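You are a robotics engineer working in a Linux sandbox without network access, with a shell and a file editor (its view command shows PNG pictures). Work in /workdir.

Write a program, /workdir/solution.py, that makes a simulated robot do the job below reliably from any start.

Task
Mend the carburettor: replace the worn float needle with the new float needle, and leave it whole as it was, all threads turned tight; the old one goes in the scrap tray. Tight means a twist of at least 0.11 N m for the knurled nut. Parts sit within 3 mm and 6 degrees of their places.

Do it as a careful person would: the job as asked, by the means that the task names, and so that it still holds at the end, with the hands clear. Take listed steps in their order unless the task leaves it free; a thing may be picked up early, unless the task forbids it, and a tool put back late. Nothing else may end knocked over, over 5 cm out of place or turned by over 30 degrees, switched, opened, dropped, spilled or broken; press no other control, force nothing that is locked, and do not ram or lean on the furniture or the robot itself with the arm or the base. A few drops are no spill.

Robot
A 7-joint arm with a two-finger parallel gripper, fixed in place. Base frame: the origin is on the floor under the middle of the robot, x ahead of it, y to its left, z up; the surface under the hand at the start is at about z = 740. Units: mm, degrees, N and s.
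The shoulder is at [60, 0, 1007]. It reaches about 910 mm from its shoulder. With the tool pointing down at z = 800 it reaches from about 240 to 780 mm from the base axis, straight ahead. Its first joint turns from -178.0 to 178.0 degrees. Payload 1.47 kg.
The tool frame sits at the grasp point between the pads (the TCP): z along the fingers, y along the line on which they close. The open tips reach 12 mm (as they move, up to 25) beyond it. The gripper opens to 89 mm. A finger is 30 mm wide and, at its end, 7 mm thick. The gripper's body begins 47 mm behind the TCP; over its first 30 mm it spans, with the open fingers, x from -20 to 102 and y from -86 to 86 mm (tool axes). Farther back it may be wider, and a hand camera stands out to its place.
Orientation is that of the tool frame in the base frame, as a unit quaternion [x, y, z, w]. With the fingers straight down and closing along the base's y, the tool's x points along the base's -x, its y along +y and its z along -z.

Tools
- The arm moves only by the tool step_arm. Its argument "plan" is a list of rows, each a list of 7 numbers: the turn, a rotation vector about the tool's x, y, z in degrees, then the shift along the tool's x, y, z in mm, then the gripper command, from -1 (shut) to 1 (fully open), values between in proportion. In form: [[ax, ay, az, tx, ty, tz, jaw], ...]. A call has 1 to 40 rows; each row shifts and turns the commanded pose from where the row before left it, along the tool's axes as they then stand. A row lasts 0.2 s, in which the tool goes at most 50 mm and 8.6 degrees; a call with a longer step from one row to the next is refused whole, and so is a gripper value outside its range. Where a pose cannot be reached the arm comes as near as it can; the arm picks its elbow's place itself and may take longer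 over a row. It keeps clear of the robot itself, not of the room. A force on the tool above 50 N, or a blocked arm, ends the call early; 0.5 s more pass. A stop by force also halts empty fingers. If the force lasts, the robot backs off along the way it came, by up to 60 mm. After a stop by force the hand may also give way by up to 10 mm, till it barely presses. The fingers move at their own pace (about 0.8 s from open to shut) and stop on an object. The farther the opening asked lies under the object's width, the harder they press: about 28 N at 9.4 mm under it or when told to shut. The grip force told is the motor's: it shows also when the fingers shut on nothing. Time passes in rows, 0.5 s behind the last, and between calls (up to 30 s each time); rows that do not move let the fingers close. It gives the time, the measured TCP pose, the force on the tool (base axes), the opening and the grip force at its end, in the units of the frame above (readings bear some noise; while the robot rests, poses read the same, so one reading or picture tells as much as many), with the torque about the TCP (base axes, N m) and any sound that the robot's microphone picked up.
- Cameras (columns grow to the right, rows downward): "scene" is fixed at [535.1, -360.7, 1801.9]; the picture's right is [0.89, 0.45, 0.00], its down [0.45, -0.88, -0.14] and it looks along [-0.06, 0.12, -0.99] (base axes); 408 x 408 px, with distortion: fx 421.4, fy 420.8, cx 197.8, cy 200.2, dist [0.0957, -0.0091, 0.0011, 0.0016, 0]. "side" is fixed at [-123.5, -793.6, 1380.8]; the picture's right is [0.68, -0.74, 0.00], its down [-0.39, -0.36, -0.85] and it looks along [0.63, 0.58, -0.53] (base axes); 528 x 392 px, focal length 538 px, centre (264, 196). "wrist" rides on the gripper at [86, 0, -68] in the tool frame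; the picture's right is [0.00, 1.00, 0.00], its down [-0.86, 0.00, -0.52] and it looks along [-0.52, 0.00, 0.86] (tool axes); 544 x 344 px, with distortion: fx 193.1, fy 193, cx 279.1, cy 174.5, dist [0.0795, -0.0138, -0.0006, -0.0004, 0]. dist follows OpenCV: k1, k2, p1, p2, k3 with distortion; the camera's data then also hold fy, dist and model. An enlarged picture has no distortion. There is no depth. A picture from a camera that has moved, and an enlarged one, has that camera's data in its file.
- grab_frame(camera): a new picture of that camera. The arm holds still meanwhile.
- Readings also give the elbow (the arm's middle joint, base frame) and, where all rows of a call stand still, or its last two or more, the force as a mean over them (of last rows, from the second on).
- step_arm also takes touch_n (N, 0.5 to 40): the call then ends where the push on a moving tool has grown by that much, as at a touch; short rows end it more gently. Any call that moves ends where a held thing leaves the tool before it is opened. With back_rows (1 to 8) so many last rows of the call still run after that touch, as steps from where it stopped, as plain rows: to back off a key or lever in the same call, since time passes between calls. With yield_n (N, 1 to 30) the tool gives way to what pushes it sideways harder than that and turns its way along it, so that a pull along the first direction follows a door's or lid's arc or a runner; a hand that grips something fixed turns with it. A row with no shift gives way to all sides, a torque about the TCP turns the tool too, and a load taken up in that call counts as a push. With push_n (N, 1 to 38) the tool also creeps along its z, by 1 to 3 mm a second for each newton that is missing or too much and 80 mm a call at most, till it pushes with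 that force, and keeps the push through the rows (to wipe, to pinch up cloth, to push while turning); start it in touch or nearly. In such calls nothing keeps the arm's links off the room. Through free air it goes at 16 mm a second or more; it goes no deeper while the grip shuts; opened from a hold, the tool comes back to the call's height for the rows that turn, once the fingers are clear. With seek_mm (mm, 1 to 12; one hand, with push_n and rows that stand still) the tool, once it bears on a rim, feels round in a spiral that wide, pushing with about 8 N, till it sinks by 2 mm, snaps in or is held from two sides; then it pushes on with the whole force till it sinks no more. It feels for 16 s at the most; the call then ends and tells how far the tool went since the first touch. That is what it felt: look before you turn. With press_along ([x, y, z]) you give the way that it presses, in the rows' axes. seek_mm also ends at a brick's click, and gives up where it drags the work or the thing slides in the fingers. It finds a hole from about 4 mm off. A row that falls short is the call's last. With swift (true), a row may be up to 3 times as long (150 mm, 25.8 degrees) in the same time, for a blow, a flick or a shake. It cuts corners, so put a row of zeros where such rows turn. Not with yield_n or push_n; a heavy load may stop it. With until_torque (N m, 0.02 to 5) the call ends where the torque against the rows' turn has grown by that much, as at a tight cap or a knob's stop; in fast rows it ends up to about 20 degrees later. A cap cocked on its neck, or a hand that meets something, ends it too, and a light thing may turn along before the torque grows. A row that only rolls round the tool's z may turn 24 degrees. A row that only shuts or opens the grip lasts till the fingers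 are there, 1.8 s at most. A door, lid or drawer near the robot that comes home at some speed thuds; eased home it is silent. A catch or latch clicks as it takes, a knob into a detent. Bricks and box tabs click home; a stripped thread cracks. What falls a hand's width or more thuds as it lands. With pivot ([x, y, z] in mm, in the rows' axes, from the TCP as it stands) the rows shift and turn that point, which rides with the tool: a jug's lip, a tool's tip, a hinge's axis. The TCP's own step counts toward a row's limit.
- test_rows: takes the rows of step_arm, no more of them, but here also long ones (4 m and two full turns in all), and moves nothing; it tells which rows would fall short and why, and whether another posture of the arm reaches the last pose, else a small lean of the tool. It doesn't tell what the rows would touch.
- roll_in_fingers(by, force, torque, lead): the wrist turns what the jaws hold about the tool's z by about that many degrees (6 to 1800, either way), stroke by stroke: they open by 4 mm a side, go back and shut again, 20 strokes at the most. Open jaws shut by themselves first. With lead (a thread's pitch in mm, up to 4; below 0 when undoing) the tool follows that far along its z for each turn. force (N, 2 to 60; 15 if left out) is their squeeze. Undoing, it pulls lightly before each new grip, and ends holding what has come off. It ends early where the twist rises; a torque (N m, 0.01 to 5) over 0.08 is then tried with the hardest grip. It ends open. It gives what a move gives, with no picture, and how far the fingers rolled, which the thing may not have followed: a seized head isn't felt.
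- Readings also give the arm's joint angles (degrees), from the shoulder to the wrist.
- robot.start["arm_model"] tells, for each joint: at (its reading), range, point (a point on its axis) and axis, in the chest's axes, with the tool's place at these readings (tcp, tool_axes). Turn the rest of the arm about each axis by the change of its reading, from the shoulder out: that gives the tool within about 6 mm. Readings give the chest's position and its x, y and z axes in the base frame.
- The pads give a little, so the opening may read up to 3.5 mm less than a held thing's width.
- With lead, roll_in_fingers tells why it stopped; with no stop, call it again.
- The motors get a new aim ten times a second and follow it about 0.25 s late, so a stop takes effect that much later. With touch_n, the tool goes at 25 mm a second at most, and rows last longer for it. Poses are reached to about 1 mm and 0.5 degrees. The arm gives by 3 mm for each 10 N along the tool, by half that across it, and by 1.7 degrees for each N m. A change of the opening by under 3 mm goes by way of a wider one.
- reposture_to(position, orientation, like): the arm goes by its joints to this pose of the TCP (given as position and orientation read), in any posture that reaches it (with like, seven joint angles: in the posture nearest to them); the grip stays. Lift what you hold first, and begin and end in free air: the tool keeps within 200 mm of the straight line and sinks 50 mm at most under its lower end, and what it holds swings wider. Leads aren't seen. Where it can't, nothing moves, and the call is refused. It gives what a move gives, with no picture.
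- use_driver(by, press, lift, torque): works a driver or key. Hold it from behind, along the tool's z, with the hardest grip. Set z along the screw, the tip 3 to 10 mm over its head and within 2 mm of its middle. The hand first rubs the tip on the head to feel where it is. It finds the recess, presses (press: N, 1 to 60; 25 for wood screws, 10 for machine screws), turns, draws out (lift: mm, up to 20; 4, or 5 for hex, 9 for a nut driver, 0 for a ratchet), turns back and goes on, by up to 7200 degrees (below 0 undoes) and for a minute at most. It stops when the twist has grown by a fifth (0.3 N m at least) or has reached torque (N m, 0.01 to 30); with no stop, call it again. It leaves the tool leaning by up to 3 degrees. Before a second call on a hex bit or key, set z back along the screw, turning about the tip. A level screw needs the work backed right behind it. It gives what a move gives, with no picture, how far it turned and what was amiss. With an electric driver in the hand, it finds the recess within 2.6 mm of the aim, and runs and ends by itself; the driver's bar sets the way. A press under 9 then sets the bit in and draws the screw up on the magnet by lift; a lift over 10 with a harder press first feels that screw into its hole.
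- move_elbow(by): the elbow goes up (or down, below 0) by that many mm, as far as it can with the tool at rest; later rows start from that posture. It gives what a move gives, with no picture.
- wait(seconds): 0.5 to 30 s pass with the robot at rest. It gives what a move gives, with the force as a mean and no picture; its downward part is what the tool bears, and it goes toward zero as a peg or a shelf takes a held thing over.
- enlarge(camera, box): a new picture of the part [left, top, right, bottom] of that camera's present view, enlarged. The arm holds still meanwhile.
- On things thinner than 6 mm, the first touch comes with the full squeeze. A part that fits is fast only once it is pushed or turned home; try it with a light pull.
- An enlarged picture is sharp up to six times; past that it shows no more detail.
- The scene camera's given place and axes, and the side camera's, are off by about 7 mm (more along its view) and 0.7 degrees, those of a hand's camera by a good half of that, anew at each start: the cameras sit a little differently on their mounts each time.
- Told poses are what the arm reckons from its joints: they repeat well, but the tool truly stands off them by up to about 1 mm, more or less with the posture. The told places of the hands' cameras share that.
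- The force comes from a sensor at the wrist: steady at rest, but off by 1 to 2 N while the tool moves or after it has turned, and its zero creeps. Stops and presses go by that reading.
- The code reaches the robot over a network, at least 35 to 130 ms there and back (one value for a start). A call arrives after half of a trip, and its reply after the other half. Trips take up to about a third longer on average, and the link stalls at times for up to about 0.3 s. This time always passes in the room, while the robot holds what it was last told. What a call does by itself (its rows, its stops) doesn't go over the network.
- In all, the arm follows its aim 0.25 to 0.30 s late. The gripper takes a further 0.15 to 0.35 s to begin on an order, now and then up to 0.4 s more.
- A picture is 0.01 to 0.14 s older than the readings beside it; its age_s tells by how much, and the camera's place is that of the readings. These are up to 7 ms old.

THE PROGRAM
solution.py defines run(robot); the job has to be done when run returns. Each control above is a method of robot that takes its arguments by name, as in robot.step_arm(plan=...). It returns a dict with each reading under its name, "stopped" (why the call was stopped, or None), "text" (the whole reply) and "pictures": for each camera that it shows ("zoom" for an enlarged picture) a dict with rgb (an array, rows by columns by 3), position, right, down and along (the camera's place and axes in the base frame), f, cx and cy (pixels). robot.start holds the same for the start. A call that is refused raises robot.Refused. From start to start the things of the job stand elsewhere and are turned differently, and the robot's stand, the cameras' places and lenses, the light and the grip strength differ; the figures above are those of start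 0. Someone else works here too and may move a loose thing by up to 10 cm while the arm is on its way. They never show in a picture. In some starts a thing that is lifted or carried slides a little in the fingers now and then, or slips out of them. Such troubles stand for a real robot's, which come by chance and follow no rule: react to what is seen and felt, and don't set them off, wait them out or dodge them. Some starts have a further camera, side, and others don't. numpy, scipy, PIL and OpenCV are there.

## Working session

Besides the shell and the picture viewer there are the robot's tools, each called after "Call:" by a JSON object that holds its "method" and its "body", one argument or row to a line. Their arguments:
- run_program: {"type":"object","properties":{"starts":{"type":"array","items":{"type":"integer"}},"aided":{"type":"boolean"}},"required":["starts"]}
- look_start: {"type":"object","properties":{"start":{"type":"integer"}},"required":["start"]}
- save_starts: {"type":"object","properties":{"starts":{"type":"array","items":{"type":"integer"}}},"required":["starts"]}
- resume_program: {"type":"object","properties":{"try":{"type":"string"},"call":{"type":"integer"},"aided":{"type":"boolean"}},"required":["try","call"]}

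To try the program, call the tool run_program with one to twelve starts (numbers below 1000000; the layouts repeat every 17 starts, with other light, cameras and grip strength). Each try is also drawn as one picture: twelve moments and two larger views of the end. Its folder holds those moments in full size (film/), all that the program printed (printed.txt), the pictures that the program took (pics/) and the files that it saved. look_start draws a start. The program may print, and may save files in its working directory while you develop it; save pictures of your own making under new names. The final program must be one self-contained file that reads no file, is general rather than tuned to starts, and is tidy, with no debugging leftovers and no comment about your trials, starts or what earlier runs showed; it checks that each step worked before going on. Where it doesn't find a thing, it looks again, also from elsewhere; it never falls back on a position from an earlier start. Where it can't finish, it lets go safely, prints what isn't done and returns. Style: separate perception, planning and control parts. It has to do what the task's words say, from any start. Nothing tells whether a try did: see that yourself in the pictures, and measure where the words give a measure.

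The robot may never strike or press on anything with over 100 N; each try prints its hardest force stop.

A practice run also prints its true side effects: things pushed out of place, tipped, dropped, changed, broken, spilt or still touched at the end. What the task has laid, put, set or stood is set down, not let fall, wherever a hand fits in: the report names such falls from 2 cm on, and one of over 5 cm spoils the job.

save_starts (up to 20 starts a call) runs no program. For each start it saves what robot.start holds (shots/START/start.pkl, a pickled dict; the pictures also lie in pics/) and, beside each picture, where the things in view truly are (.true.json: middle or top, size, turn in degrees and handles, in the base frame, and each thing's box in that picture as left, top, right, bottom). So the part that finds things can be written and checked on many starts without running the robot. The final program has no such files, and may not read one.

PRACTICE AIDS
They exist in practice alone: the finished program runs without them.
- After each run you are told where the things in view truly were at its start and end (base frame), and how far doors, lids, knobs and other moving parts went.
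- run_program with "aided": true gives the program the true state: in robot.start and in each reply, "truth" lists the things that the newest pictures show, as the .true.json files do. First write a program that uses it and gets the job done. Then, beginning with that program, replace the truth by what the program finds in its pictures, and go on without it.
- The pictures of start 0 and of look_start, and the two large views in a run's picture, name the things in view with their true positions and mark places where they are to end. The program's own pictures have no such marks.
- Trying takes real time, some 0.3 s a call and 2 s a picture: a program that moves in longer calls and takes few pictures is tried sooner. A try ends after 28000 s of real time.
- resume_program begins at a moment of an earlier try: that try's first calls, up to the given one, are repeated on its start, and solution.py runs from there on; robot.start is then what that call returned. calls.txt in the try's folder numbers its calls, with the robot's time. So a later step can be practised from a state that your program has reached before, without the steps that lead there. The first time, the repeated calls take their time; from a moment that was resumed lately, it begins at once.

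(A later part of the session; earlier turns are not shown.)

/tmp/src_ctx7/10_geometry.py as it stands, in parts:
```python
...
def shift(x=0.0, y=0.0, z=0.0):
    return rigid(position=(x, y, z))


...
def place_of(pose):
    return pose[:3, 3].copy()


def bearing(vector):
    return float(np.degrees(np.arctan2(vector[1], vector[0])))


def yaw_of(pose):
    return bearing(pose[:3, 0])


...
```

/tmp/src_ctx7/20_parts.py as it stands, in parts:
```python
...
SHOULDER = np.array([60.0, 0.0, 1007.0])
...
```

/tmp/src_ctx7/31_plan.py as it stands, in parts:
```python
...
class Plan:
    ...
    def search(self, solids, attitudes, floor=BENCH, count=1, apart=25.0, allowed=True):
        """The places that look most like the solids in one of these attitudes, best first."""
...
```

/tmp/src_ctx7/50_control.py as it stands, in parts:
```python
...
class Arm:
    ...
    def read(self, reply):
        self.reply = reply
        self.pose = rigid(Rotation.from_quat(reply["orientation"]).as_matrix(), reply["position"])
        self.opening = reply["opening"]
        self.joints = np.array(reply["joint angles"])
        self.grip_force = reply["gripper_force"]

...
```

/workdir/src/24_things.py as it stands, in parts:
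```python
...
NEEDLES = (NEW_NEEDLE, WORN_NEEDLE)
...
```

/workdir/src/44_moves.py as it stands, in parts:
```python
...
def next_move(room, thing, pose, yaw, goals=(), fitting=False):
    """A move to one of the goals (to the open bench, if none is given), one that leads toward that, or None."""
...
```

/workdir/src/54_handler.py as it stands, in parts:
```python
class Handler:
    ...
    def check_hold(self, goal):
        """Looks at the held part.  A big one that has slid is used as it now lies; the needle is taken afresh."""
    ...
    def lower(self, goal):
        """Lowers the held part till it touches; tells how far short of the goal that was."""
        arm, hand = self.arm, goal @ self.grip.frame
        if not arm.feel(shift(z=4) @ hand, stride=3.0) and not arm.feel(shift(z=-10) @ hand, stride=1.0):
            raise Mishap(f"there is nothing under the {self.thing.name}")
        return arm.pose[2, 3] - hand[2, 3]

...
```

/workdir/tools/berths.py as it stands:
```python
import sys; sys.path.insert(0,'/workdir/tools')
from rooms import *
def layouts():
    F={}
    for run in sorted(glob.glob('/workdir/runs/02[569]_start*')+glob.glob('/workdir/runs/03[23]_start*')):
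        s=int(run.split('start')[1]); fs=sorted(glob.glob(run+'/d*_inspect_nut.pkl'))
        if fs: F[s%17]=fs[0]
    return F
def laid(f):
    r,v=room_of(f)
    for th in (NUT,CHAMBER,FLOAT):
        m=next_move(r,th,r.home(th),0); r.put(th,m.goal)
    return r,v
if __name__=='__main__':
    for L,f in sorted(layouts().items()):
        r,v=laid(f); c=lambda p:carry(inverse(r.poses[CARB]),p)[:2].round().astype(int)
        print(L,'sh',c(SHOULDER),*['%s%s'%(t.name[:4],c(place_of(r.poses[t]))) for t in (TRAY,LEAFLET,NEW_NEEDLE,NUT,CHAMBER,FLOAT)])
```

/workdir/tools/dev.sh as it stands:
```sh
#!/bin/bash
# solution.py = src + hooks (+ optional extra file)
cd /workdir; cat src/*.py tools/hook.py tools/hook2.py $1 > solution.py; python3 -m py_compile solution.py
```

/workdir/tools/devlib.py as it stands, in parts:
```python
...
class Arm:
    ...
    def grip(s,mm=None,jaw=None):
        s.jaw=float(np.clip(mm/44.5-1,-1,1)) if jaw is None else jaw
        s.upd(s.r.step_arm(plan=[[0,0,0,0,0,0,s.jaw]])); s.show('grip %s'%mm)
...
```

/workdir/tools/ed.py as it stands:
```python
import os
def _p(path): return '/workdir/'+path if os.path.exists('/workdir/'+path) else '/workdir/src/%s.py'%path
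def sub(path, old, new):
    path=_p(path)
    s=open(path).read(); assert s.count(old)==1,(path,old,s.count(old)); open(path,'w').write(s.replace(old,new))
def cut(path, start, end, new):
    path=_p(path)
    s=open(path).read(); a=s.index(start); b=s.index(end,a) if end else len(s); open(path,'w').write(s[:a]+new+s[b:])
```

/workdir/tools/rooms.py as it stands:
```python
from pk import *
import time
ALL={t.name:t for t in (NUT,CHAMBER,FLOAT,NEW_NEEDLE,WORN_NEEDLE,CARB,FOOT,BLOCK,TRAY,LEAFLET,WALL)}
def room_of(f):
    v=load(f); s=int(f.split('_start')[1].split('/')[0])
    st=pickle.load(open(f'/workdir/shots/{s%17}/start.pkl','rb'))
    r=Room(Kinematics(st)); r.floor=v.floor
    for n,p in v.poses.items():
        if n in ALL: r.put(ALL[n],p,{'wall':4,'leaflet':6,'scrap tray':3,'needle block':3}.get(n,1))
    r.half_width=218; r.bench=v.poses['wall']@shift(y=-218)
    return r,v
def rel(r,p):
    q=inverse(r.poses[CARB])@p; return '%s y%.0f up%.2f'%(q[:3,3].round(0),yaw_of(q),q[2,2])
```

```bash
cd /workdir && grep -n "nut" runs/036_start166/said.txt | cut -c1-150 | tail -40; echo; for r in 029 033 036; do grep -h "slide_in_hand nut\|lower nut.*113" runs/${r}_start*/said.txt | cut -c1-110; done | awk '{$1="";$2="";print}' | head -90
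```

```text
82:[431 t840] take nut yaw -178 tilt 0 op 21.6
83:[433 t844] slide_in_hand nut 0.61 shift [0.4 0.  2.5]  d105
84:[436 t849] lower nut [  0.   0. 113.] y175 up1.00 yaw 175 tilt 0 short 2.8
85:[437 t849] slide_in_hand nut 0.74 shift [ 0.9 -0.   2.4]  d106
86:[441 t853] lower nut [ -1.3   0.1 113. ] y175 up1.00 yaw 175 tilt 0 short 3.1
87:[444 t856] lower nut [  1.3  -0.1 113. ] y175 up1.00 yaw 175 tilt 0 short 3.2
88:[447 t859] lower nut [  0.1   1.3 113. ] y175 up1.00 yaw 175 tilt 0 short 3.9
89:[450 t863] lower nut [ -0.1  -1.3 113. ] y175 up1.00 yaw 175 tilt 0 short 4.8
90:[454 t867] lower nut [  0.8  -1.  113. ] y175 up1.00 yaw 175 tilt 0 short 4.6
91:[457 t872] lower nut [ -0.8   1.  113. ] y175 up1.00 yaw 175 tilt 0 short 6.7
92:[460 t875] lower nut [  1.    0.8 113. ] y175 up1.00 yaw 175 tilt 0 short 4.8
93:[463 t878] lower nut [ -1.   -0.8 113. ] y175 up1.00 yaw 175 tilt 0 short 5.3
94:[466 t881] lower nut [ -2.6   0.2 113. ] y175 up1.00 yaw 175 tilt 0 short 7.1
95:[469 t885] lower nut [  2.6  -0.2 113. ] y175 up1.00 yaw 175 tilt 0 short 7.1
96:[470 t886] RAISE in start_thread Mishap('the nut does not go into its place')
97:[473 t892] slide_in_hand nut 0.75 shift [1.1 0.  4.3]  d107
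98:[476 t897] lower nut [-150.   -30.     0.2] y135 up1.00 yaw 135 tilt 0 short 0.6
100:[482 t906] recognise nut 0.67 [-149.4  -30.2    0.2] y49 up1.00  true tilt None next 0.52/-1 d108
101:[487 t916] take nut yaw 49 tilt 0 op 21.6
102:[489 t922] slide_in_hand nut 0.60 shift [ 0.2 -0.   1.9]  d110
103:[492 t926] lower nut [  0.   0. 113.] y175 up1.00 yaw 175 tilt 0 short 2.3
104:[493 t926] slide_in_hand nut 0.74 shift [ 0.8 -0.   1.7]  d111
105:[497 t931] lower nut [ -1.3   0.1 113. ] y175 up1.00 yaw 175 tilt 0 short 2.3
106:[500 t934] lower nut [  1.3  -0.1 113. ] y175 up1.00 yaw 175 tilt 0 short 3.9
107:[504 t938] lower nut [  0.1   1.3 113. ] y175 up1.00 yaw 175 tilt 0 short 2.8
108:[507 t941] lower nut [ -0.1  -1.3 113. ] y175 up1.00 yaw 175 tilt 0 short 4.2
109:[511 t946] lower nut [  0.8  -1.  113. ] y175 up1.00 yaw 175 tilt 0 short 3.0
110:[514 t949] lower nut [ -0.8   1.  113. ] y175 up1.00 yaw 175 tilt 0 short 5.1
111:[517 t952] lower nut [  1.    0.8 113. ] y175 up1.00 yaw 175 tilt 0 short 4.6
112:[520 t956] lower nut [ -1.   -0.8 113. ] y175 up1.00 yaw 175 tilt 0 short 6.1
113:[523 t959] lower nut [ -2.6   0.2 113. ] y175 up1.00 yaw 175 tilt 0 short 8.3
114:[526 t962] lower nut [  2.6  -0.2 113. ] y175 up1.00 yaw 175 tilt 0 short 8.1
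115:[527 t963] RAISE in start_thread Mishap('the nut does not go into its place')
116:[530 t969] slide_in_hand nut 0.75 shift [ 0.7 -0.   7.2]  d112
117:[533 t974] lower nut [-150.   -30.     0.2] y135 up1.00 yaw 135 tilt 0 short 0.9
119:[539 t983] recognise nut 0.67 [-149.2  -29.9    0.3] y46 up1.00  true tilt None next 0.52/-1 d113
120:[544 t992] take nut yaw 46 tilt 0 op 21.6
121:[546 t999] slide_in_hand nut 0.63 shift [0.2 0.  2.9]  d115
122:[550 t1004] lower nut [  0.   0. 113.] y175 up1.00 yaw 175 tilt 0 short 0.7
125:[614 t1130] confirm nut 0.64 [ -0.2   0.2 107.1] y-0 up1.00  d116

  slide_in_hand nut 0.72 shift [-0.1 0. 1.1] d021
  slide_in_hand nut 0.72 shift [0.3 0. 0.4] d061
  lower nut [ 0. 0. 113.] y146 up1.00 yaw 146 tilt 0 short 0.1
  slide_in_hand nut 0.60 shift [ 3.7 0. -2.4] d066
  slide_in_hand nut 0.66 shift [-1.5 0. 1.8] d069
  slide_in_hand nut 0.74 shift [ 0.2 -0. -0.3] d023
  slide_in_hand nut 0.70 shift [-0.4 -0. 0.7] d063
  lower nut [ 0. 0. 113.] y152 up1.00 yaw 152 tilt 0 short 1.0
  slide_in_hand nut 0.76 shift [-0.4 -0. 0.2] d021
  slide_in_hand nut 0.74 shift [ 0.1 -0. 0. ] d064
  lower nut [ 0. 0. 113.] y166 up1.00 yaw 166 tilt 0 short 0.1
  slide_in_hand nut 0.76 shift [ 0.1 -0. -0.3] d021
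  slide_in_hand nut 0.75 shift [ 0.2 -0. -0.1] d061
  lower nut [ 0. 0. 113.] y161 up1.00 yaw 161 tilt 0 short 0.7
  slide_in_hand nut 0.76 shift [ 0.6 -0. -0.8] d027
  slide_in_hand nut 0.65 shift [ 0.4 0. -0.2] d095
  lower nut [ 0. 0. 113.] y168 up1.00 yaw 168 tilt 0 short 0.7
  slide_in_hand nut 0.73 shift [ 0.5 -0. 0.6] d021
  slide_in_hand nut 0.73 shift [ 0.6 -0. 0.9] d072
  lower nut [ 0. 0. 113.] y157 up1.00 yaw 157 tilt 0 short 0.6
  slide_in_hand nut 0.77 shift [0. 0. 0.1] d025
  slide_in_hand nut 0.62 shift [ 0.5 -0. 0.7] d065
  lower nut [ 0. 0. 113.] y168 up1.00 yaw 168 tilt 0 short 0.8
  slide_in_hand nut 0.74 shift [ 0.6 0. -0.2] d021
  slide_in_hand nut 0.71 shift [ 0.7 -0. -0.4] d064
  lower nut [ 0. 0. 113.] y151 up1.00 yaw 151 tilt 0 short 0.1
  slide_in_hand nut 0.76 shift [-0. 0. 0.1] d021
  slide_in_hand nut 0.61 shift [ 0.3 0. -1. ] d061
  lower nut [ 0. 0. 113.] y170 up1.00 yaw 170 tilt 0 short -0.2
  slide_in_hand nut 0.76 shift [-0.2 -0. 0.5] d021
  slide_in_hand nut 0.76 shift [-0.4 0. 0.8] d060
  lower nut [ 0. 0. 113.] y-136 up1.00 yaw -136 tilt 0 short -0.3
  slide_in_hand nut 0.75 shift [0.6 0. 1.2] d025
  slide_in_hand nut 0.61 shift [ 0.5 -0. 0. ] d069
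  lower nut [ 0. 0. 113.] y175 up1.00 yaw 175 tilt 0 short 0.3
  slide_in_hand nut 0.75 shift [ 0.6 -0. 0.6] d021
  slide_in_hand nut 0.68 shift [ 0.8 0. -0.3] d061
  lower nut [ 0. 0. 113.] y152 up1.00 yaw 152 tilt 0 short -0.6
  slide_in_hand nut 0.73 shift [0.2 0. 0.7] d021
  slide_in_hand nut 0.73 shift [1.3 0. 0.8] d060
  lower nut [ 0. 0. 113.] y166 up1.00 yaw 166 tilt 0 short 1.2
  slide_in_hand nut 0.78 shift [ 1. -0. -0.5] d021
  slide_in_hand nut 0.76 shift [-0.5 -0. -0.4] d065
  lower nut [ 0. 0. 113.] y161 up1.00 yaw 161 tilt 0 short 0.2
  slide_in_hand nut 0.76 shift [-0.4 -0. 0.7] d027
  slide_in_hand nut 0.57 shift [0.1 0. 2.3] d071
  lower nut [ 0. 0. 113.] y175 up1.00 yaw 175 tilt 0 short 3.5
  lower nut [ -1.3 0.1 113. ] y175 up1.00 yaw 175 tilt 0 short 3.7
  lower nut [ 1.3 -0.1 113. ] y175 up1.00 yaw 175 tilt 0 short 5.7
  lower nut [ 0.1 1.3 113. ] y175 up1.00 yaw 175 tilt 0 short 4.4
  lower nut [ -0.1 -1.3 113. ] y175 up1.00 yaw 175 tilt 0 short 4.8
  lower nut [ 0.8 -1. 113. ] y175 up1.00 yaw 175 tilt 0 short 7.3
  lower nut [ -0.8 1. 113. ] y175 up1.00 yaw 175 tilt 0 short 5.7
  lower nut [ 1. 0.8 113. ] y175 up1.00 yaw 175 tilt 0 short 6.6
  lower nut [ -1. -0.8 113. ] y175 up1.00 yaw 175 tilt 0 short 7.0
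  lower nut [ -2.6 0.2 113. ] y175 up1.00 yaw 175 tilt 0 short 9.0
  lower nut [ 2.6 -0.2 113. ] y175 up1.00 yaw 175 tilt 0 short 9.0
  slide_in_hand nut 0.75 shift [ 0.4 -0. 8.4] d072
  slide_in_hand nut 0.58 shift [ 1.1 -0. -0.1] d075
  lower nut [ 0. 0. 113.] y175 up1.00 yaw 175 tilt 0 short 0.6
  slide_in_hand nut 0.75 shift [ 0.5 0. -0.6] d027
  slide_in_hand nut 0.58 shift [1.3 0. 0.1] d067
  lower nut [ 0. 0. 113.] y168 up1.00 yaw 168 tilt 0 short 1.1
  slide_in_hand nut 0.73 shift [ 0.3 -0. 0.8] d021
  slide_in_hand nut 0.74 shift [ 0.8 0. -0.2] d064
  lower nut [ 0. 0. 113.] y157 up1.00 yaw 157 tilt 0 short -0.9
  slide_in_hand nut 0.73 shift [ 0.2 -0. 0. ] d025
  slide_in_hand nut 0.58 shift [0.4 0. 0.1] d065
  lower nut [ 0. 0. 113.] y168 up1.00 yaw 168 tilt 0 short 0.8
  slide_in_hand nut 0.74 shift [ 0.6 -0. -0.2] d021
  slide_in_hand nut 0.75 shift [1. 0. 0.5] d021
  slide_in_hand nut 0.53 shift [ 0.1 -0. -0.9] d061
  lower nut [ 0. 0. 113.] y170 up1.00 yaw 170 tilt 0 short -0.2
  slide_in_hand nut 0.72 shift [0.5 0. 0.3] d021
  slide_in_hand nut 0.70 shift [ 0.3 -0. 0.3] d065
  lower nut [ 0. 0. 113.] y-137 up1.00 yaw -137 tilt 0 short -0.4
  slide_in_hand nut 0.76 shift [-0.1 0. -1.2] d021
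  slide_in_hand nut 0.75 shift [-0.1 0. -0.5] d060
  lower nut [ 0. 0. 113.] y-135 up1.00 yaw -135 tilt 0 short 0.1
  slide_in_hand nut 0.73 shift [1.1 0. 0. ] d021
  slide_in_hand nut 0.74 shift [ 0.7 0. -0.7] d061
  lower nut [ 0. 0. 113.] y146 up1.00 yaw 146 tilt 0 short 0.0
  slide_in_hand nut 0.76 shift [0.3 0. 0.1] d021
  slide_in_hand nut 0.60 shift [ 0.2 0. -0.4] d081
  lower nut [ 0. 0. 113.] y166 up1.00 yaw 166 tilt 0 short -0.0
  slide_in_hand nut 0.75 shift [0.3 0. 0.6] d021
  slide_in_hand nut 0.72 shift [0.5 0. 1.1] d021
  slide_in_hand nut 0.68 shift [-1.3 -0. 1.2] d063
  slide_in_hand nut 0.75 shift [ 1.4 0. -0.1] d066
  slide_in_hand nut 0.71 shift [1. 0. 0.5] d069
```

```bash
cd /workdir && grep -n "^42[5-9] \|^43[0-6] \|^48[3-9] \|^49[0-2] " runs/036_start166/log.txt | cut -c1-210; grep "feel_floor\|measure_carb" runs/036_start166/said.txt; sed -n '/^def slide_in_hand/,/^def /p' src/32_outline.py
```

```text
497:425 t829 step_arm follow<go<try_travel<g n15 {} p[306.6 444.7 832.1] a[135.1  -0.1] F[ 0.  -0.1 -0.1] T[0.01, 0.0, 0.0] op10.5 g0 j[ 22.2 -66.9] 
500:427 t831 step_arm set_opening<set_opening<reach_for<take n1 {} p[306.6 444.7 832.1] a[135.1  -0.1] F[ 0.1  0.1 -0.2] T[-0.01, 0.02, 0.0] op34.3 g0 j[ 22.2 -66.8] 
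501:428 t834 step_arm follow<go<try_travel<g n9 {} p[280.6 466.1 797.8] a[136.9  -0. ] F[ 0.   0.1 -0.3] T[-0.01, -0.01, 0.0] op34.3 g0 j[ 22.1 -62.6] 
503:429 t837 step_arm follow<feel<land<reach_for n11 {'touch_n': 3.0} p[280.4 465.9 768.1] a[136.9  -0. ] F[-0.1 -0.1  0.3] T[0.01, -0.01, 0.0] op34.3 g0 j[ 20.7 -60.9] 
504:430 t838 step_arm set_opening<squeeze<take<g n1 {} p[280.6 465.7 768.1] a[136.9   0. ] F[-0.2 -0.1  0.2] T[-0.02, 0.0, 0.0] op21.6 g28 j[ 20.7 -61. ] 
505:431 t840 step_arm follow<feel<lift<take n6 {'touch_n': 12.0} p[280.6 465.9 798.5] a[136.9  -0. ] F[ 0.1  0.  -0.6] T[-0.01, 0.02, -0.01] op21.6 g28 j[ 22.5 -62.4] 
507:432 t844 step_arm follow<go<try_travel<g n17 {} p[452.9 331.9 911.1] a[130.2   0.1] F[-0.1  0.  -0.4] T[0.0, -0.01, 0.0] op21.6 g28 j[ 17.  -87.1] 
510:434 t845 step_arm follow<go<seat<start_thread n1 {} p[452.9 332.  911.1] a[130.2   0.1] F[-0.1  0.  -0.4] T[0.0, -0.01, 0.0] op21.6 g28 j[ 17.  -87.1] 
511:435 t847 step_arm follow<feel<lower<g n9 {'touch_n': 3.0} p[453.3 332.  884.7] a[130.2   0.1] F[ 0.   0.1 -0.4] T[-0.01, 0.0, 0.0] op21.6 g28 j[ 16.8 -86.4] 
512:436 t849 step_arm follow<feel<lower<g n15 {'touch_n': 3.0} p[453. 332. 883.] a[130.2  -0.1] F[-0.1  0.3 -0.1] T[-0.05, 0.01, -0.01] op21.6 g28 j[ 16.8 -86.3] stopped in row 3: TOUCH
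575:483 t907 step_arm set_opening<set_opening<reach_for<take n1 {} p[294.4 414.7 831.8] a[ 0.1 -0.2] F[-0.2 -0.2 -0.1] T[0.02, -0.03, -0.01] op34.0 g0 j[14.2 63.6] 
576:484 t910 step_arm follow<go<try_travel<g n9 {} p[325.7 416.6 797.7] a[ 3.9 -0.1] F[ 0.2 -0.1 -0.2] T[0.01, 0.03, 0.0] op34.0 g0 j[12.7 58.3] 
578:485 t912 step_arm follow<feel<land<reach_for n11 {'touch_n': 3.0} p[327.  416.6 768. ] a[ 3.9 -0.1] F[-0.2 -0.1  0. ] T[0.02, -0.02, 0.0] op34.0 g0 j[11.8 59.3] 
579:486 t914 step_arm set_opening<squeeze<take<g n1 {} p[325.9 416.5 767.7] a[ 3.9 -0.1] F[0.  0.  0.1] T[-0.01, 0.01, 0.0] op21.6 g28 j[11.8 59.3] 
580:487 t916 step_arm follow<feel<lift<take n6 {'touch_n': 12.0} p[326.1 416.7 797.8] a[ 3.9 -0.1] F[-0.1  0.1 -0.5] T[-0.02, -0.02, 0.0] op21.6 g28 j[12.7 58.3] 
582:488 t922 step_arm follow<go<try_travel<g n26 {} p[452.8 331.6 910.4] a[129.9   0. ] F[-0.4  0.5 -0.5] T[-0.08, -0.07, 0.0] op21.6 g28 j[ 17.9 -86.7] 
585:490 t922 step_arm follow<go<seat<start_thread n1 {} p[452.8 331.6 910.4] a[129.9   0. ] F[-0.7  0.5 -0.4] T[-0.08, -0.11, 0.01] op21.6 g28 j[ 17.9 -86.7] 
586:491 t925 step_arm follow<feel<lower<g n9 {'touch_n': 3.0} p[453.4 332.  884. ] a[129.9   0. ] F[ 0.1  0.  -0.2] T[0.0, 0.02, 0.0] op21.6 g28 j[ 17.7 -86. ] 
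587:492 t926 step_arm follow<feel<lower<g n15 {'touch_n': 3.0} p[452.8 332.  882.5] a[129.9   0. ] F[-0.2 -0.2  0.2] T[0.0, -0.01, 0.0] op21.6 g28 j[ 17.7 -85.9] stopped in row 5: TOUCH
[24 t36] feel_floor 740.41
[30 t48] measure_carburettor 0.61  z740.2
def slide_in_hand(view, thing, pose):
    """How far a held part has slid between the pads from where it should be, in the tool's axes."""
    fit = fit_outline([(view, thing.shape)], pose, (8, 0, 8, 0, 0, 0), view.hand[:3, :3])
    return (place_of(fit.pose) - place_of(pose)) @ view.hand[:3, :3] * (fit.support > 0.3)


def tip_astray(view, pose):
```

```bash
cd /workdir && cat > /tmp/st.py <<'E'
import glob,re,numpy as np
rows={}
for f in sorted(glob.glob('runs/0[23]*_start*/said.txt')):
    if int(f[5:8])<27: continue
    L=open(f).read().splitlines()
    for i,l in enumerate(L):
        m=re.search(r'slide_in_hand (\w+) ([\d.]+) shift \[(.*?)\]',l)
        if m:
            s=[float(x) for x in m.group(3).split()]
            nx=L[i+1] if i+1<len(L) else ''
            sh=float(nx.split()[-1]) if ' lower ' in nx else np.nan
            home=bool(re.search(r'\[ *-?0\. +-?0\. +(72|113)',nx))
            rows.setdefault((m.group(1),home),[]).append((float(m.group(2)),s[0],s[2],sh,f[5:17]))
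for k,v in rows.items():
    a=np.array([x[:4] for x in v]); print(k,len(a),'x pct',np.percentile(a[:,1],[2,10,50,90,98]).round(1),'z pct',np.percentile(a[:,2],[2,10,50,90,98]).round(1))
    print('   ',[(x[4],x[1],x[2],x[3]) for x in v if abs(x[2])>1.5 and k[1]])
E
python3 /tmp/st.py
```

```text
('nut', False) 68 x pct [-1.7 -0.4  0.4  1.1  1.5] z pct [-2.2 -1.2  0.1  1.3  6.2]
    []
('chamber', False) 86 x pct [-1.2 -0.8  0.   1.   2.5] z pct [-1.6 -0.2  0.6  2.2  7. ]
    []
('float', False) 53 x pct [-1.2 -1.  -0.4  0.3  0.5] z pct [-0.1  0.1  0.8  2.1  5.3]
    []
('float', True) 49 x pct [-1.6 -1.2 -0.5  0.3  0.5] z pct [0.2 0.4 1.2 2.1 3.7]
    [('029_start118', -1.4, 1.8, 1.4), ('029_start122', -0.8, 2.1, 0.1), ('029_start124', -1.2, 1.7, 0.8), ('029_start126', -0.7, 1.7, 0.4), ('031_start135', 0.3, 8.2, -0.8), ('031_start136', -0.3, 1.6, 0.5), ('031_start137', 0.1, 1.7, 0.6), ('032_start145', 0.4, 3.5, -0.6), ('032_start146', -0.5, 2.8, -0.7), ('033_start156', -0.9, 1.6, 0.1), ('036_start162', -1.0, 3.2, -0.4), ('036_start165', -0.4, 1.6, -0.2), ('036_start171', -1.1, 2.1, 1.1), ('036_start175', -1.6, 1.7, 1.3)]
('chamber', True) 65 x pct [-1.2 -0.9  0.   0.5  1. ] z pct [-0.4  0.1  0.7  1.8  6.2]
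    [('029_start121', -1.3, 4.8, 0.7), ('029_start122', 0.3, 1.8, 0.6), ('032_start141', 0.0, 1.9, 1.4), ('032_start143', -0.9, 6.8, -0.3), ('033_start158', 0.1, 6.2, 4.2), ('033_start158', -0.9, 6.2, -0.3), ('033_start159', -1.2, 3.4, -0.5), ('036_start167', 0.1, 1.7, 1.3)]
('nut', True) 48 x pct [-0.6 -0.4  0.3  1.   1.3] z pct [-0.9 -0.5  0.   0.9  2.5]
    [('033_start154', 0.1, 2.3, 3.5), ('036_start166', 0.4, 2.5, 2.8), ('036_start166', 0.2, 1.9, 2.3), ('036_start166', 0.2, 2.9, 0.7)]
```

```bash
cd /workdir && python3 - <<'E'
import re
prev=None
for l in open('runs/036_start163/log.txt'):
    m=re.search(r' j\[(.*?)\]',l)
    if m:
        j=[float(x) for x in m.group(1).split()]
        if prev is None or abs(j[0]-prev[0])>12 or 'elbow' in l: print(l[:60].ljust(60), re.search(r'p\[.*?\] a\[.*?\]',l).group(0), j)
        prev=j
E
grep -h END runs/03[36]_start*/said.txt | awk '{print $7}' | sort -n | tr '\n' ' '; sed -n '/^class Kinematics/,/^class Room/p' src/40_planning.py
```

```text
1 t4 step_arm follow<go<swing_to<survey n1 {} p[  19.5  419. p[  19.5  419.1 1119.6] a[-180.    -0.2] [1.6, -84.6]
22 t30 step_arm follow<go<try_travel<g n20 {} p[ 34.5 472.9  p[ 34.5 472.9 770.9] a[89.6  0. ] [12.4, 9.1]
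43 t74 step_arm follow<roll<undo<g n11 {} p[185.5 504.6 874. p[185.5 504.6 874.2] a[165.9  -0.3] [18.0, -85.0]
46 t80 step_arm follow<roll<regrip<undo n11 {} p[186.4 503.8 p[186.4 503.8 874.6] a[-14.4   0. ] [-3.4, 89.5]
48 t84 step_arm follow<roll<undo<g n11 {} p[185.7 504.4 874. p[185.7 504.4 874.9] a[165.7  -0.1] [18.8, -85.0]
51 t89 step_arm follow<roll<regrip<undo n11 {} p[186.6 504.3 p[186.6 504.3 875.6] a[-14.5   0.1] [-2.6, 89.9]
53 t93 step_arm follow<roll<undo<g n11 {} p[185.7 504.5 875. p[185.7 504.5 875.6] a[166.  -0.] [19.3, -85.2]
56 t99 step_arm follow<roll<regrip<undo n11 {} p[185.4 503.9 p[185.4 503.9 875.7] a[-14.2   0.1] [1.2, 90.7]
58 t103 step_arm follow<roll<undo<g n11 {} p[185.2 504.6 876 p[185.2 504.6 876.1] a[166.4   0.1] [20.3, -85.4]
61 t109 step_arm follow<roll<regrip<undo n11 {} p[185.7 504. p[185.7 504.3 876. ] a[-14.1   0. ] [2.1, 90.5]
63 t113 step_arm follow<roll<undo<g n11 {} p[185.3 504.6 876 p[185.3 504.6 876.4] a[165.9   0.1] [20.5, -84.9]
66 t118 step_arm follow<roll<regrip<undo n11 {} p[185.2 504. p[185.2 504.3 876.6] a[-14.4   0.1] [2.3, 91.1]
68 t123 step_arm follow<roll<undo<g n11 {} p[185.5 504.4 877 p[185.5 504.4 877.3] a[166.1   0.1] [20.5, -85.1]
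71 t128 step_arm follow<roll<regrip<undo n11 {} p[185.5 504. p[185.5 504.2 876.8] a[-14.4   0. ] [2.3, 90.9]
73 t132 step_arm follow<roll<undo<g n11 {} p[185.4 504.5 877 p[185.4 504.5 877.3] a[165.9  -0.1] [20.7, -84.7]
76 t138 step_arm follow<roll<regrip<undo n11 {} p[185.3 504. p[185.3 504.1 877.4] a[-14.2   0.1] [2.5, 90.9]
78 t142 step_arm follow<roll<undo<g n11 {} p[185.4 504.6 878 p[185.4 504.6 878. ] a[166.1  -0. ] [20.9, -84.9]
81 t147 step_arm follow<roll<regrip<undo n11 {} p[185.  504. p[185.  504.1 877.9] a[-14.1   0.1] [2.7, 91.0]
83 t151 step_arm follow<roll<undo<g n11 {} p[185.5 504.6 878 p[185.5 504.6 878.6] a[166.    0.1] [20.9, -85.0]
86 t157 step_arm follow<roll<regrip<undo n11 {} p[185.2 504. p[185.2 504.2 878.4] a[-14.3   0. ] [2.8, 90.8]
88 t161 step_arm follow<roll<undo<g n11 {} p[185.5 504.6 878 p[185.5 504.6 878.9] a[166.2   0.1] [20.7, -85.3]
91 t167 step_arm follow<roll<regrip<undo n11 {} p[185.3 504. p[185.3 504.2 878.6] a[-14.1  -0. ] [2.7, 90.8]
93 t171 step_arm follow<roll<undo<g n11 {} p[185.2 504.6 879 p[185.2 504.6 879.3] a[166.1  -0.2] [20.7, -84.9]
96 t176 step_arm follow<roll<regrip<undo n11 {} p[185.7 504. p[185.7 504.5 879. ] a[-14.3   0. ] [2.8, 91.0]
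98 t180 step_arm follow<roll<undo<g n11 {} p[185.3 504.5 879 p[185.3 504.5 879.8] a[166.  -0.] [20.9, -84.9]
101 t186 step_arm follow<roll<regrip<undo n11 {} p[186.1 504 p[186.1 504.4 879.9] a[-14.3   0. ] [3.0, 90.8]
103 t190 step_arm follow<roll<undo<g n11 {} p[185.5 504.2 87 p[185.5 504.2 879.9] a[166.1  -0.1] [23.8, -84.1]
126 t234 move_elbow raise_elbow<try_travel<g<travel n0 {'by' p[-54.5 427.1 798.8] a[179.9   0. ] [32.3, -65.8]
127 t235 move_elbow raise_elbow<try_travel<g<travel n0 {'by' p[-54.5 427.1 798.8] a[179.9   0. ] [32.3, -65.8]
134 t246 move_elbow raise_elbow<try_travel<g<look n0 {'by':  p[-22.  428.3 846.5] a[179.9   0. ] [34.5, -75.9]
135 t246 move_elbow raise_elbow<try_travel<g<look n0 {'by':  p[-21.9 428.3 846.5] a[179.9   0. ] [34.5, -75.9]
138 t251 move_elbow raise_elbow<try_travel<g<look n0 {'by':  p[-53.1 395.4 846.8] a[89.8  0.1] [35.9, 15.9]
139 t252 move_elbow raise_elbow<try_travel<g<look n0 {'by':  p[-53.1 395.4 846.8] a[89.8  0.1] [35.9, 15.9]
141 t257 step_arm follow<go<try_travel<g n17 {} p[187.1 473. p[187.1 473.1 913.1] a[89.7 -0.1] [21.1, -12.4]
150 t277 step_arm follow<go<try_travel<g n21 {} p[-164.4  41 p[-164.4  410.8  803.2] a[ 0.1 -0.3] [43.5, 134.0]
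151 t278 move_elbow raise_elbow<try_travel<g<travel n0 {'by' p[-164.6  410.9  803.4] a[0.2 0.1] [32.3, 129.5]
152 t279 move_elbow raise_elbow<try_travel<g<travel n0 {'by' p[-164.2  411.1  803.2] a[0.2 0.1] [32.3, 129.5]
159 t289 move_elbow raise_elbow<try_travel<g<look n0 {'by':  p[-188.9  410.3  841.1] a[0.1 0.2] [35.0, 129.9]
160 t290 move_elbow raise_elbow<try_travel<g<look n0 {'by':  p[-188.9  410.3  841. ] a[0.1 0.1] [35.0, 129.9]
162 t294 step_arm follow<go<try_travel<g n15 {} p[-155.9  37 p[-155.9  378.9  841. ] a[90.3  0.1] [53.2, 36.7]
163 t294 move_elbow raise_elbow<try_travel<g<look n0 {'by':  p[-155.9  378.9  841. ] a[90.3  0.1] [53.2, 36.7]
164 t295 move_elbow raise_elbow<try_travel<g<look n0 {'by':  p[-155.9  378.9  841. ] a[90.3  0.1] [53.2, 36.7]
166 t306 step_arm follow<go<try_travel<g n32 {} p[ 383.3  43 p[ 383.3  434.6 1065.2] a[90.7 30.8] [113.5, 0.0]
170 t312 step_arm follow<go<try_travel<g n18 {} p[203.6 472. p[203.6 472.7 911.2] a[90.9  0. ] [93.4, 20.9]
175 t324 step_arm follow<go<try_travel<g n32 {} p[209.7 504. p[209.7 504.6 878.8] a[0.6 0.1] [76.7, 104.5]
176 t326 move_elbow raise_elbow<try_travel<g<travel n0 {'by' p[210.2 504.5 879.1] a[ 0.6 -0. ] [30.1, 80.9]
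177 t327 move_elbow raise_elbow<try_travel<g<travel n0 {'by' p[210.2 504.4 878.7] a[0.7 0.1] [30.2, 81.0]
193 t360 step_arm follow<go<try_travel<g n15 {} p[354.5 472. p[354.5 472.3 842.8] a[0.6 0. ] [8.3, 60.4]
195 t367 step_arm follow<go<try_travel<g n26 {} p[ 67.3 560. p[ 67.3 560.1 832. ] a[0.5 0.1] [20.4, 97.0]
197 t372 step_arm follow<go<try_travel<g n21 {} p[100.9 529. p[100.9 529.5 832.7] a[90.3 -0.2] [35.7, 8.6]
198 t373 move_elbow raise_elbow<try_travel<g<look n0 {'by':  p[100.4 529.3 832.6] a[90.3 -0.2] [21.7, 2.9]
202 t382 move_elbow raise_elbow<try_travel<g<travel n0 {'by' p[ 91.  563.8 794.4] a[165.9  -0.1] [23.6, -67.4]
225 t429 step_arm follow<go<try_travel<g n18 {} p[186.2 503. p[186.2 503.4 890.9] a[-179.5   -0.2] [6.9, -103.0]
246 t475 step_arm follow<go<try_travel<g n40 {} p[140.9 503. p[140.9 503.6 894.1] a[ 0.5 90. ] [-12.1, 145.2]
270 t524 step_arm follow<go<try_travel<g n16 {} p[214.  488. p[214.  488.1 918.5] a[149.5  -0.1] [-3.6, -77.5]
287 t558 step_arm follow<go<try_travel<g n15 {} p[-113.5  48 p[-113.5  484.6  846.4] a[89.5 -0.2] [13.3, 24.2]
311 t610 step_arm follow<go<try_travel<g n21 {} p[-155.9  37 p[-155.9  378.6  841.4] a[90.8  0.2] [71.1, 43.5]
312 t610 move_elbow raise_elbow<try_travel<g<look n0 {'by':  p[-156.2  378.3  841.1] a[90.9  0. ] [58.7, 37.3]
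313 t612 move_elbow raise_elbow<try_travel<g<look n0 {'by':  p[-156.2  378.3  841.1] a[90.9  0. ] [58.8, 37.4]
316 t617 move_elbow raise_elbow<try_travel<g<look n0 {'by':  p[-125.4  412.4  841.4] a[-179.2   -0. ] [40.6, -59.8]
317 t618 move_elbow raise_elbow<try_travel<g<look n0 {'by':  p[-125.3  412.3  841.2] a[-179.3   -0. ] [40.7, -59.7]
321 t625 move_elbow raise_elbow<try_travel<g<travel n0 {'by' p[-164.2  410.2  802.7] a[-179.2   -0. ] [36.7, -49.5]
322 t626 move_elbow raise_elbow<try_travel<g<travel n0 {'by' p[-164.2  410.1  802.6] a[-179.2   -0. ] [36.7, -49.5]
327 t638 move_elbow raise_elbow<try_travel<g<travel n0 {'by' p[179.6 503.9 894.5] a[-179.3    0. ] [32.8, -96.6]
328 t639 move_elbow raise_elbow<try_travel<g<travel n0 {'by' p[179.6 503.8 894.5] a[-179.3    0. ] [32.8, -96.6]
336 t651 move_elbow raise_elbow<try_travel<g<look n0 {'by':  p[218.5 505.7 913.1] a[-179.3    0. ] [32.4, -100.7]
337 t652 move_elbow raise_elbow<try_travel<g<look n0 {'by':  p[218.5 505.7 913.1] a[-179.3    0. ] [32.4, -100.7]
342 t662 move_elbow raise_elbow<try_travel<g<look n0 {'by':  p[-114.   484.5  846.3] a[91.  -0.2] [13.7, 22.8]
376 t726 step_arm follow<go<start_thread<g n13 {} p[185.2 50 p[185.2 504.3 879.3] a[-14.1  -0.3] [-3.3, 89.2]
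379 t731 step_arm follow<roll<regrip<do_up n11 {} p[185.1 50 p[185.1 504.2 879. ] a[165.9  -0.1] [18.1, -85.4]
381 t735 step_arm follow<roll<do_up<g n11 {'until_torque': 0 p[185.2 504.5 878.6] a[-14.4   0.2] [-2.6, 89.9]
383 t739 step_arm follow<roll<regrip<do_up n11 {} p[185.6 50 p[185.6 503.8 878.3] a[166.2  -0.1] [19.2, -85.4]
385 t743 step_arm follow<roll<do_up<g n11 {'until_torque': 0 p[184.8 504.4 878.2] a[-14.3  -0. ] [-1.7, 89.7]
387 t747 step_arm follow<roll<regrip<do_up n11 {} p[184.6 50 p[184.6 504.1 878.7] a[166.2  -0. ] [19.1, -85.4]
389 t751 step_arm follow<roll<do_up<g n11 {'until_torque': 0 p[184.7 504.5 878.4] a[-14.4  -0.2] [-1.6, 89.7]
391 t755 step_arm follow<roll<regrip<do_up n11 {} p[185.5 50 p[185.5 503.7 878. ] a[166.   -0.2] [20.0, -85.0]
393 t760 step_arm follow<roll<do_up<g n11 {'until_torque': 0 p[185.1 504.5 877.7] a[-14.1   0.2] [-1.1, 90.1]
395 t764 step_arm follow<roll<regrip<do_up n11 {} p[185.3 50 p[185.3 504.  878. ] a[166.4  -0.2] [18.1, -85.8]
397 t768 step_arm follow<roll<do_up<g n11 {'until_torque': 0 p[185.2 504.6 877.5] a[-14.1  -0.3] [-3.4, 89.0]
399 t772 step_arm follow<roll<regrip<do_up n11 {} p[186.  50 p[186.  503.6 877. ] a[166.2   0.1] [17.9, -86.1]
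401 t776 step_arm follow<roll<do_up<g n11 {'until_torque': 0 p[185.4 504.4 876.8] a[-14.  -0.] [-3.3, 89.2]
403 t780 step_arm follow<roll<regrip<do_up n11 {} p[185.4 50 p[185.4 503.4 876.1] a[166.    0.2] [18.3, -85.8]
405 t784 step_arm follow<roll<do_up<g n11 {'until_torque': 0 p[185.2 504.3 877. ] a[-14.1   0.1] [-3.1, 89.5]
407 t788 step_arm follow<roll<regrip<do_up n11 {} p[185.3 50 p[185.3 504.  875.9] a[166.2   0.1] [18.9, -85.7]
409 t792 step_arm follow<roll<do_up<g n11 {'until_torque': 0 p[185.  504.4 875.9] a[-14.4  -0. ] [-2.0, 89.9]
411 t796 step_arm follow<roll<regrip<do_up n11 {} p[184.8 50 p[184.8 504.2 875.7] a[166.2  -0. ] [19.2, -85.4]
413 t800 step_arm follow<roll<do_up<g n11 {'until_torque': 0 p[184.6 504.7 875.6] a[-14.2   0.1] [-2.3, 90.0]
415 t804 step_arm follow<roll<regrip<do_up n11 {} p[185.9 50 p[185.9 503.9 875.8] a[166.2   0. ] [19.7, -85.4]
417 t809 step_arm follow<roll<do_up<g n11 {'until_torque': 0 p[185.3 504.4 875.4] a[-14.4  -0. ] [-1.4, 90.1]
419 t813 step_arm follow<roll<regrip<do_up n11 {} p[185.3 50 p[185.3 504.4 875.3] a[166.1  -0. ] [17.3, -85.8]
421 t817 step_arm follow<roll<do_up<g n11 {'until_torque': 0 p[185.2 504.6 874.8] a[-14.    0.2] [-4.0, 89.3]
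423 t821 step_arm follow<roll<regrip<do_up n11 {} p[185.2 50 p[185.2 504.2 875.1] a[166.2  -0.1] [18.1, -85.5]
29 34 35 36 38 42 42 45 45 45 46 47 49 51 52 53 55 61 62 62 64 65 67 114 class Kinematics:
    """The arm's postures with the elbow up."""

    def __init__(self, start):
        model = start["arm_model"]
        chest = rigid(np.array(start["chest axes"]).T, start["chest position"])
        self.readings = np.array(model["at"])
        self.limits = np.array(model["range"])
        self.points = carry(chest, model["point"])
        self.axes = np.array(model["axis"]) @ chest[:3, :3].T
        self.axes /= np.linalg.norm(self.axes, axis=1, keepdims=True)
        self.tool = rigid(Rotation.from_quat(start["orientation"]).as_matrix(), start["position"])

    def forward(self, joints):
        """The tool's pose, and a point on each joint's axis and its direction."""
        turns = Rotation.from_rotvec(self.axes * (joints - self.readings)[:, None], degrees=True).as_matrix()
        rotation, offset, points, axes = np.eye(3), np.zeros(3), [], []
        for point, axis, step in zip(self.points, self.axes, turns):
            points.append(rotation @ point + offset)
            axes.append(rotation @ axis)
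            rotation = rotation @ step
            offset = points[-1] - rotation @ point
        return rigid(rotation, offset) @ self.tool, np.array(points), np.array(axes)

    def posture(self, pose, margin=15.0):
        """Joint angles that reach the pose with a margin to their ends, or None."""
        azimuth = bearing(carry(pose, (0, 0, -200)) - SHOULDER)
        joints = np.array([azimuth, 10, 0, 90, 0, 80, wrap(azimuth - hand_angles(pose)[0])])
        free = [0, 1, 3, 4, 5, 6]
        for _ in range(30):
            tool, points, axes = self.forward(joints)
            twist = Rotation.from_matrix(pose[:3, :3] @ tool[:3, :3].T).as_rotvec()
            error = np.r_[pose[:3, 3] - tool[:3, 3], 200 * twist]
            if np.linalg.norm(error) < 1:
                joints[6] = wrap(joints[6])
                room = np.minimum(joints - self.limits[:, 0], self.limits[:, 1] - joints)
                usable = min(room.min(), joints[3] - 12, joints[5] - 2) > margin
                return joints if usable else None
            jacobian = np.c_[np.cross(axes, tool[:3, 3] - points), 200 * axes][free].T
            step = np.linalg.solve(jacobian.T @ jacobian + 100 * np.eye(6), jacobian.T @ error)
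            joints[free] += np.degrees(step) * min(1.0, 0.4 / np.abs(step).max())
        return None


@lru_cache(maxsize=None)
def hand_cloud(opening):
    """Points on the hand (tool frame), and the room that each is to keep round itself."""
    half, tip = opening / 2, tip_reach(opening)
    knuckle = (54 + 0.8 * half, -38 - 0.62 * half)
    link = np.vstack([np.linspace((half + 19, tip - 46), knuckle, 7), np.linspace(knuckle, (50, -110), 7),
                      [np.subtract(knuckle, (0, 12))]])
    finger = [(rounded((-16, 16), (tip - 16, tip), (half, half + 7), 2.7)[:, [0, 2, 1]], 0.0),
              (skin(box((-14, 14), (half, half + 7), (tip - 12, tip)), 4), 0.0),
              (skin(box((-16, 16), (half, half + 7), (tip - 45, tip - 8)), 7), 0.6),
              (skin(box((-8, 8), (half + 7, half + 14), (tip - 45, tip - 10)), 7), 0.6),
              (skin(box((-15, 15), (half, half + 19), (-55, tip - 43)), 11), 2.0),
              (np.array([(x, y, z) for x in (-8, 8) for y, z in link]), 2.0)]
    pieces = [(points * (1, side, 1), margin) for points, margin in finger for side in (-1, 1)]
    pieces += [(skin(box((-23, 30), (-52, 52), (-140, -50)), 14), 4.0),
               (skin(box((-57, -25), (-17, 17), (-125, -80)), 12), 4.0),
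               (skin(box((77, 107), (-17, 17), (-105, -63)), 12), 4.0),
               (skin(box((30, 90), (-10, 10), (-160, -95)), 20), 4.0),
               (skin(box((-40, 40), (-40, 40), (-290, -140)), 27), 10.0)]
    return (np.vstack([points for points, _ in pieces]),
            np.concatenate([np.full(len(points), margin) for points, margin in pieces]))


def underside(pose, opening):
    """The height of the hand's lowest point."""
    cloud, margins = hand_cloud(round(opening))
    return float((cloud @ pose[2, :3] + pose[2, 3] - margins).min())


class Obstacle:
    """A convex solid, grown by a margin for what is unsure about its place; finger tips may touch its top."""

    def __init__(self, corners, margin):
        faces = np.unique(ConvexHull(corners).equations.round(4), axis=0)
        self.normals = faces[:, :3]
        self.offsets = faces[:, 3:] - np.where(faces[:, 2:3] > 0.99, -TOUCHING, margin)

    def heights(self, points):
        return self.normals @ np.atleast_2d(points).T + self.offsets

    def hides(self, eye, points):
        """Whether the line from the eye to each point passes through the solid."""
        near, far = self.heights(eye), self.heights(points)
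        crossing = near / np.where(near == far, 1e-9, near - far)
        enter = np.where(near > 0, np.where(far > 0, 2.0, crossing), 0.0).max(0)
        leave = np.where((near <= 0) & (far > 0), crossing, 1.0).min(0)
        return enter < leave


def is_over(thing, pose, points, inset=0.0):
    """Whether the points lie over the upright thing."""
    offsets = carry(inverse(pose), points) - thing.middle
    return (np.abs(offsets) < np.ptp(thing.corners, axis=0) / 2 - inset)[..., :2].all(-1)


Ground = namedtuple("Ground", "height material pose bears")     # `bears` tells which points lie over it


class Room:
```

```bash
cd /workdir && cp -r src /tmp/src_ctx8 && cat > /tmp/e1.py <<'E'
import sys; sys.path.insert(0,'tools')
from ed import sub
sub('54_handler','''    def check_hold(self, goal):
        """Looks at the held part.  A big one that has slid is used as it now lies; the needle is taken afresh."""
''','''    def check_hold(self, goal, play=(1.8, 1.8, 2.5)):
        """Looks at the held part.  A big one that has slid is used as it now lies; the needle is taken afresh."""
''')
sub('54_handler','''        if (np.abs(slide) > (1.8, 1.8, 2.5)).any():
            self.grip = grip._replace(frame=grip.frame @ shift(*-slide))
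''','''        self.grip = grip._replace(frame=grip.frame @ shift(*-slide * (np.abs(slide) > play)))
''')
sub('54_handler','''            if self.lower(aside) > self.SEATED and not any(peck) and self.thing not in NEEDLES:
                self.check_hold(goal)
''','''            if self.lower(aside) > self.SEATED and self.thing not in NEEDLES:
                self.check_hold(goal, (1.8, 1.8, 1.2))
''')
sub('60_job','''        move = next_move(room, thing, pose, self.arm.yaw, goals, fitting)
''','''        yaw = carrying_yaw(thing, pose, goals[0]) if fitting else self.arm.yaw
        move = next_move(room, thing, pose, yaw, goals, fitting)
''')
sub('44_moves','''def fitting_grips(room, thing, pose, yaw):
''','''def carrying_yaw(thing, pose, goal):
    """The yaw at which to take a part up so that the wrist need not turn on the way to the goal."""
    swing = bearing(place_of(goal) - SHOULDER) - bearing(place_of(pose) - SHOULDER)
    return yaw_of(goal @ thing.grips[0].frame) - swing


def fitting_grips(room, thing, pose, yaw):
''')
E
python3 /tmp/e1.py; sed -n '/^class Room/,$p' src/40_planning.py; sed -n '/^def hand_pose/,/^def /p;/^def yaw_of/,/^def /p' src/10_geometry.py
```

```text
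class Room:
    """What stands on and round the bench, and where that leaves room for the hand."""

    def __init__(self, kinematics):
        self.kinematics = kinematics
        self.poses, self.obstacles = {}, {}
        self.bumps = []
        self.floor = BENCH
        self.bench, self.half_width = UPRIGHT, np.inf

    def put(self, thing, pose, margin=1.0):
        self.poses[thing] = pose
        self.obstacles[thing] = [Obstacle(carry(pose, corners), margin) for corners in thing.bulk]

    def remove(self, thing):
        self.poses.pop(thing, None)
        self.obstacles.pop(thing, None)

    def home(self, thing):
        return self.poses[CARB] @ thing.home

    def at_home(self, thing, pose, within=8.0):
        return np.linalg.norm(carry(pose, thing.middle) - carry(self.home(thing), thing.middle)) < within

    def seated(self, thing, pose):
        """The part's exact place on the carburettor, if a pose that was seen is close to it; else that pose."""
        seats = (seat for seat in thing.twins(self.home(thing), 360) if self.at_home(thing, pose, 2.5)
                 and (angle_between(seat, pose) < 4.5 if thing.period else is_upright(pose)))
        return next(seats, pose)

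    def is_fitted(self, thing):
        """Whether the part was last seen sitting properly on the carburettor."""
        return thing in self.poses and self.at_home(thing, self.poses[thing], 1e-6)

    def ledges(self, thing):
        """The tops of other things on which a part can lie."""
        return [Ground(pose[2, 3] + other.ledge[0], other.ledge[1], pose, partial(is_over, other, pose))
                for other, pose in self.poses.items()
                if other.ledge and other is not thing and is_upright(pose) and thing.radius < 1.5 * other.radius]

    def ground(self, thing, pose):
        """What a part at rest lies on."""
        middle, bottom = carry(pose, thing.middle), carry(pose, thing.corners)[:, 2].min()
        bench = Ground(self.floor, "bench", self.bench, partial(self.on_bench, inset=thing.radius / 3))
        ledges = [ledge for ledge in self.ledges(thing) if ledge.bears(middle) and bottom > ledge.height - 3]
        return max(ledges, key=lambda ledge: ledge.height, default=bench)

    def solids(self, ignore):
        return [solid for thing, solids in self.obstacles.items() if thing not in ignore for solid in solids]

    def distances(self, points, ignore=()):
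        flat, nearest = np.reshape(points, (-1, 3)), 500.0
        for solid in self.solids(ignore):
            nearest = np.minimum(nearest, solid.heights(flat).max(0))
        return np.broadcast_to(nearest, len(flat)).reshape(np.shape(points)[:-1])

    def gap_to(self, thing, points):
        return self.distances(points, [other for other in self.poses if other is not thing])

    def in_sight(self, eye, points, ignore=()):
        flat = np.reshape(points, (-1, 3))
        hidden = np.zeros(len(flat), bool)
        for solid in self.solids(ignore):
            hidden |= solid.hides(eye, flat)
        return ~hidden.reshape(np.shape(points)[:-1])

    def on_bench(self, points, inset):
        """Whether the points lie over the stretch of the bench where the work is."""
        return (np.abs(carry(inverse(self.bench), points)[..., :2]) < (480, self.half_width - inset)).all(-1)

    def over_bench(self, pose, opening):
        return underside(pose, opening) > self.floor - TOUCHING

    def clearance(self, pose, opening, ignore=(), caution=1.0):
        """The least room left round the hand, beyond `caution` times the room that it is to keep."""
        if not self.over_bench(pose, opening):
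            return -np.inf
        cloud, margins = hand_cloud(round(opening))
        return float((self.distances(carry(pose, cloud), ignore) - caution * margins).min())

    def is_barred(self, pose):
        """Whether the hand has more than once met something unseen on its way to this pose."""
        return sum(distance(pose, bump) < 6 and angle_between(pose, bump) < 15 for bump in self.bumps) > 1

    def allows(self, pose, opening, ignore=(), caution=1.0):
        return self.clearance(pose, opening, ignore, caution) >= 0 and self.kinematics.posture(pose) is not None


def yaw_of(pose):
    return bearing(pose[:3, 0])


def is_upright(pose):
def hand_pose(position, yaw, tilt=0.0):
    """The tool pointing down, its camera side toward `yaw`; a positive tilt raises the camera."""
    return upright(position, yaw) @ turn("x", 180) @ turn("y", tilt)


def hand_angles(pose):
```

```bash
cd /workdir && python3 - <<'E'
import sys; sys.path.insert(0,'tools')
from ed import sub
sub('60_job','''if fitting else self.arm.yaw''','''if fitting and not thing.period else self.arm.yaw''')
E
tools/dev.sh && timeout 550 python3 tools/berths.py 2>&1 | tail -25
```

```text
0 sh [-136 -395] scra[22 95] leaf[331 132] new [-240   96] nut[-150  -30] cham[-300  -15] floa[135 -60]
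1 sh [ -42 -512] scra[196 -29] leaf[355 128] new [-150  -30] nut[-210  -30] cham[-300  -60] floa[-150 -105]
2 sh [ -84 -395] scra[197 -30] leaf[303 141] new [-150  -30] nut[-210  -30] cham[-300    0] floa[-240 -105]
3 sh [-196 -462] scra[-30 105] leaf[356  36] new [-206  135] nut[-150  -30] cham[-300  -15] floa[  90 -120]
4 sh [ -87 -396] scra[196 -30] leaf[326 132] new [-150  -31] nut[-210  -30] cham[-300    0] floa[-240 -105]
5 sh [-186 -345] scra[196 -29] leaf[333 135] new [-167  135] nut[-255  -15] cham[-345   15] floa[-285  105]
6 sh [ -93 -511] scra[196 -30] leaf[338 132] new [ 12 -84] nut[-150  -30] cham[-240  -75] floa[ -60 -120]
7 sh [ -96 -462] scra[-23 112] leaf[281 110] new [ 96 -31] nut[-150  -30] cham[-240  -75] floa[ -30 -120]
8 sh [ -92 -513] scra[-14 105] leaf[288  27] new [-67 -53] nut[-150  -30] cham[-240  -60] floa[-345 -105]
9 sh [-237 -344] scra[198 -32] leaf[347 140] new [-253   39] nut[-150  -30] cham[-315  -30] floa[   0 -120]
10 sh [-127 -504] scra[197 -32] leaf[346 141] new [-75  55] nut[-150  -30] cham[-240  -75] floa[-345  -90]
11 sh [-238 -393] scra[196 -33] leaf[333 132] new [-149  -24] nut[-210  -30] cham[-300    0] floa[-345  -90]
12 sh [-279 -412] scra[196 -32] leaf[352 122] new [-73 -44] nut[-150  -30] cham[-300  -15] floa[ -15 -120]
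13 sh [ -43 -512] scra[192 -36] leaf[352 141] new [ 67 -26] nut[-150  -30] cham[-240  -75] floa[ -30 -120]
14 sh [ -42 -462] scra[198 -32] leaf[340 135] new [-149  -30] nut[-210  -30] cham[-300  -60] floa[ -30 -120]
15 sh [-186 -344] scra[196 -32] leaf[314 136] new [-131  -70] nut[-255  -15] cham[-345   15] floa[  45 -120]
16 sh [-142 -562] scra[  8 110] leaf[335 115] new [-159  -44] nut[-210  -30] cham[-300  -60] floa[135 -75]
```

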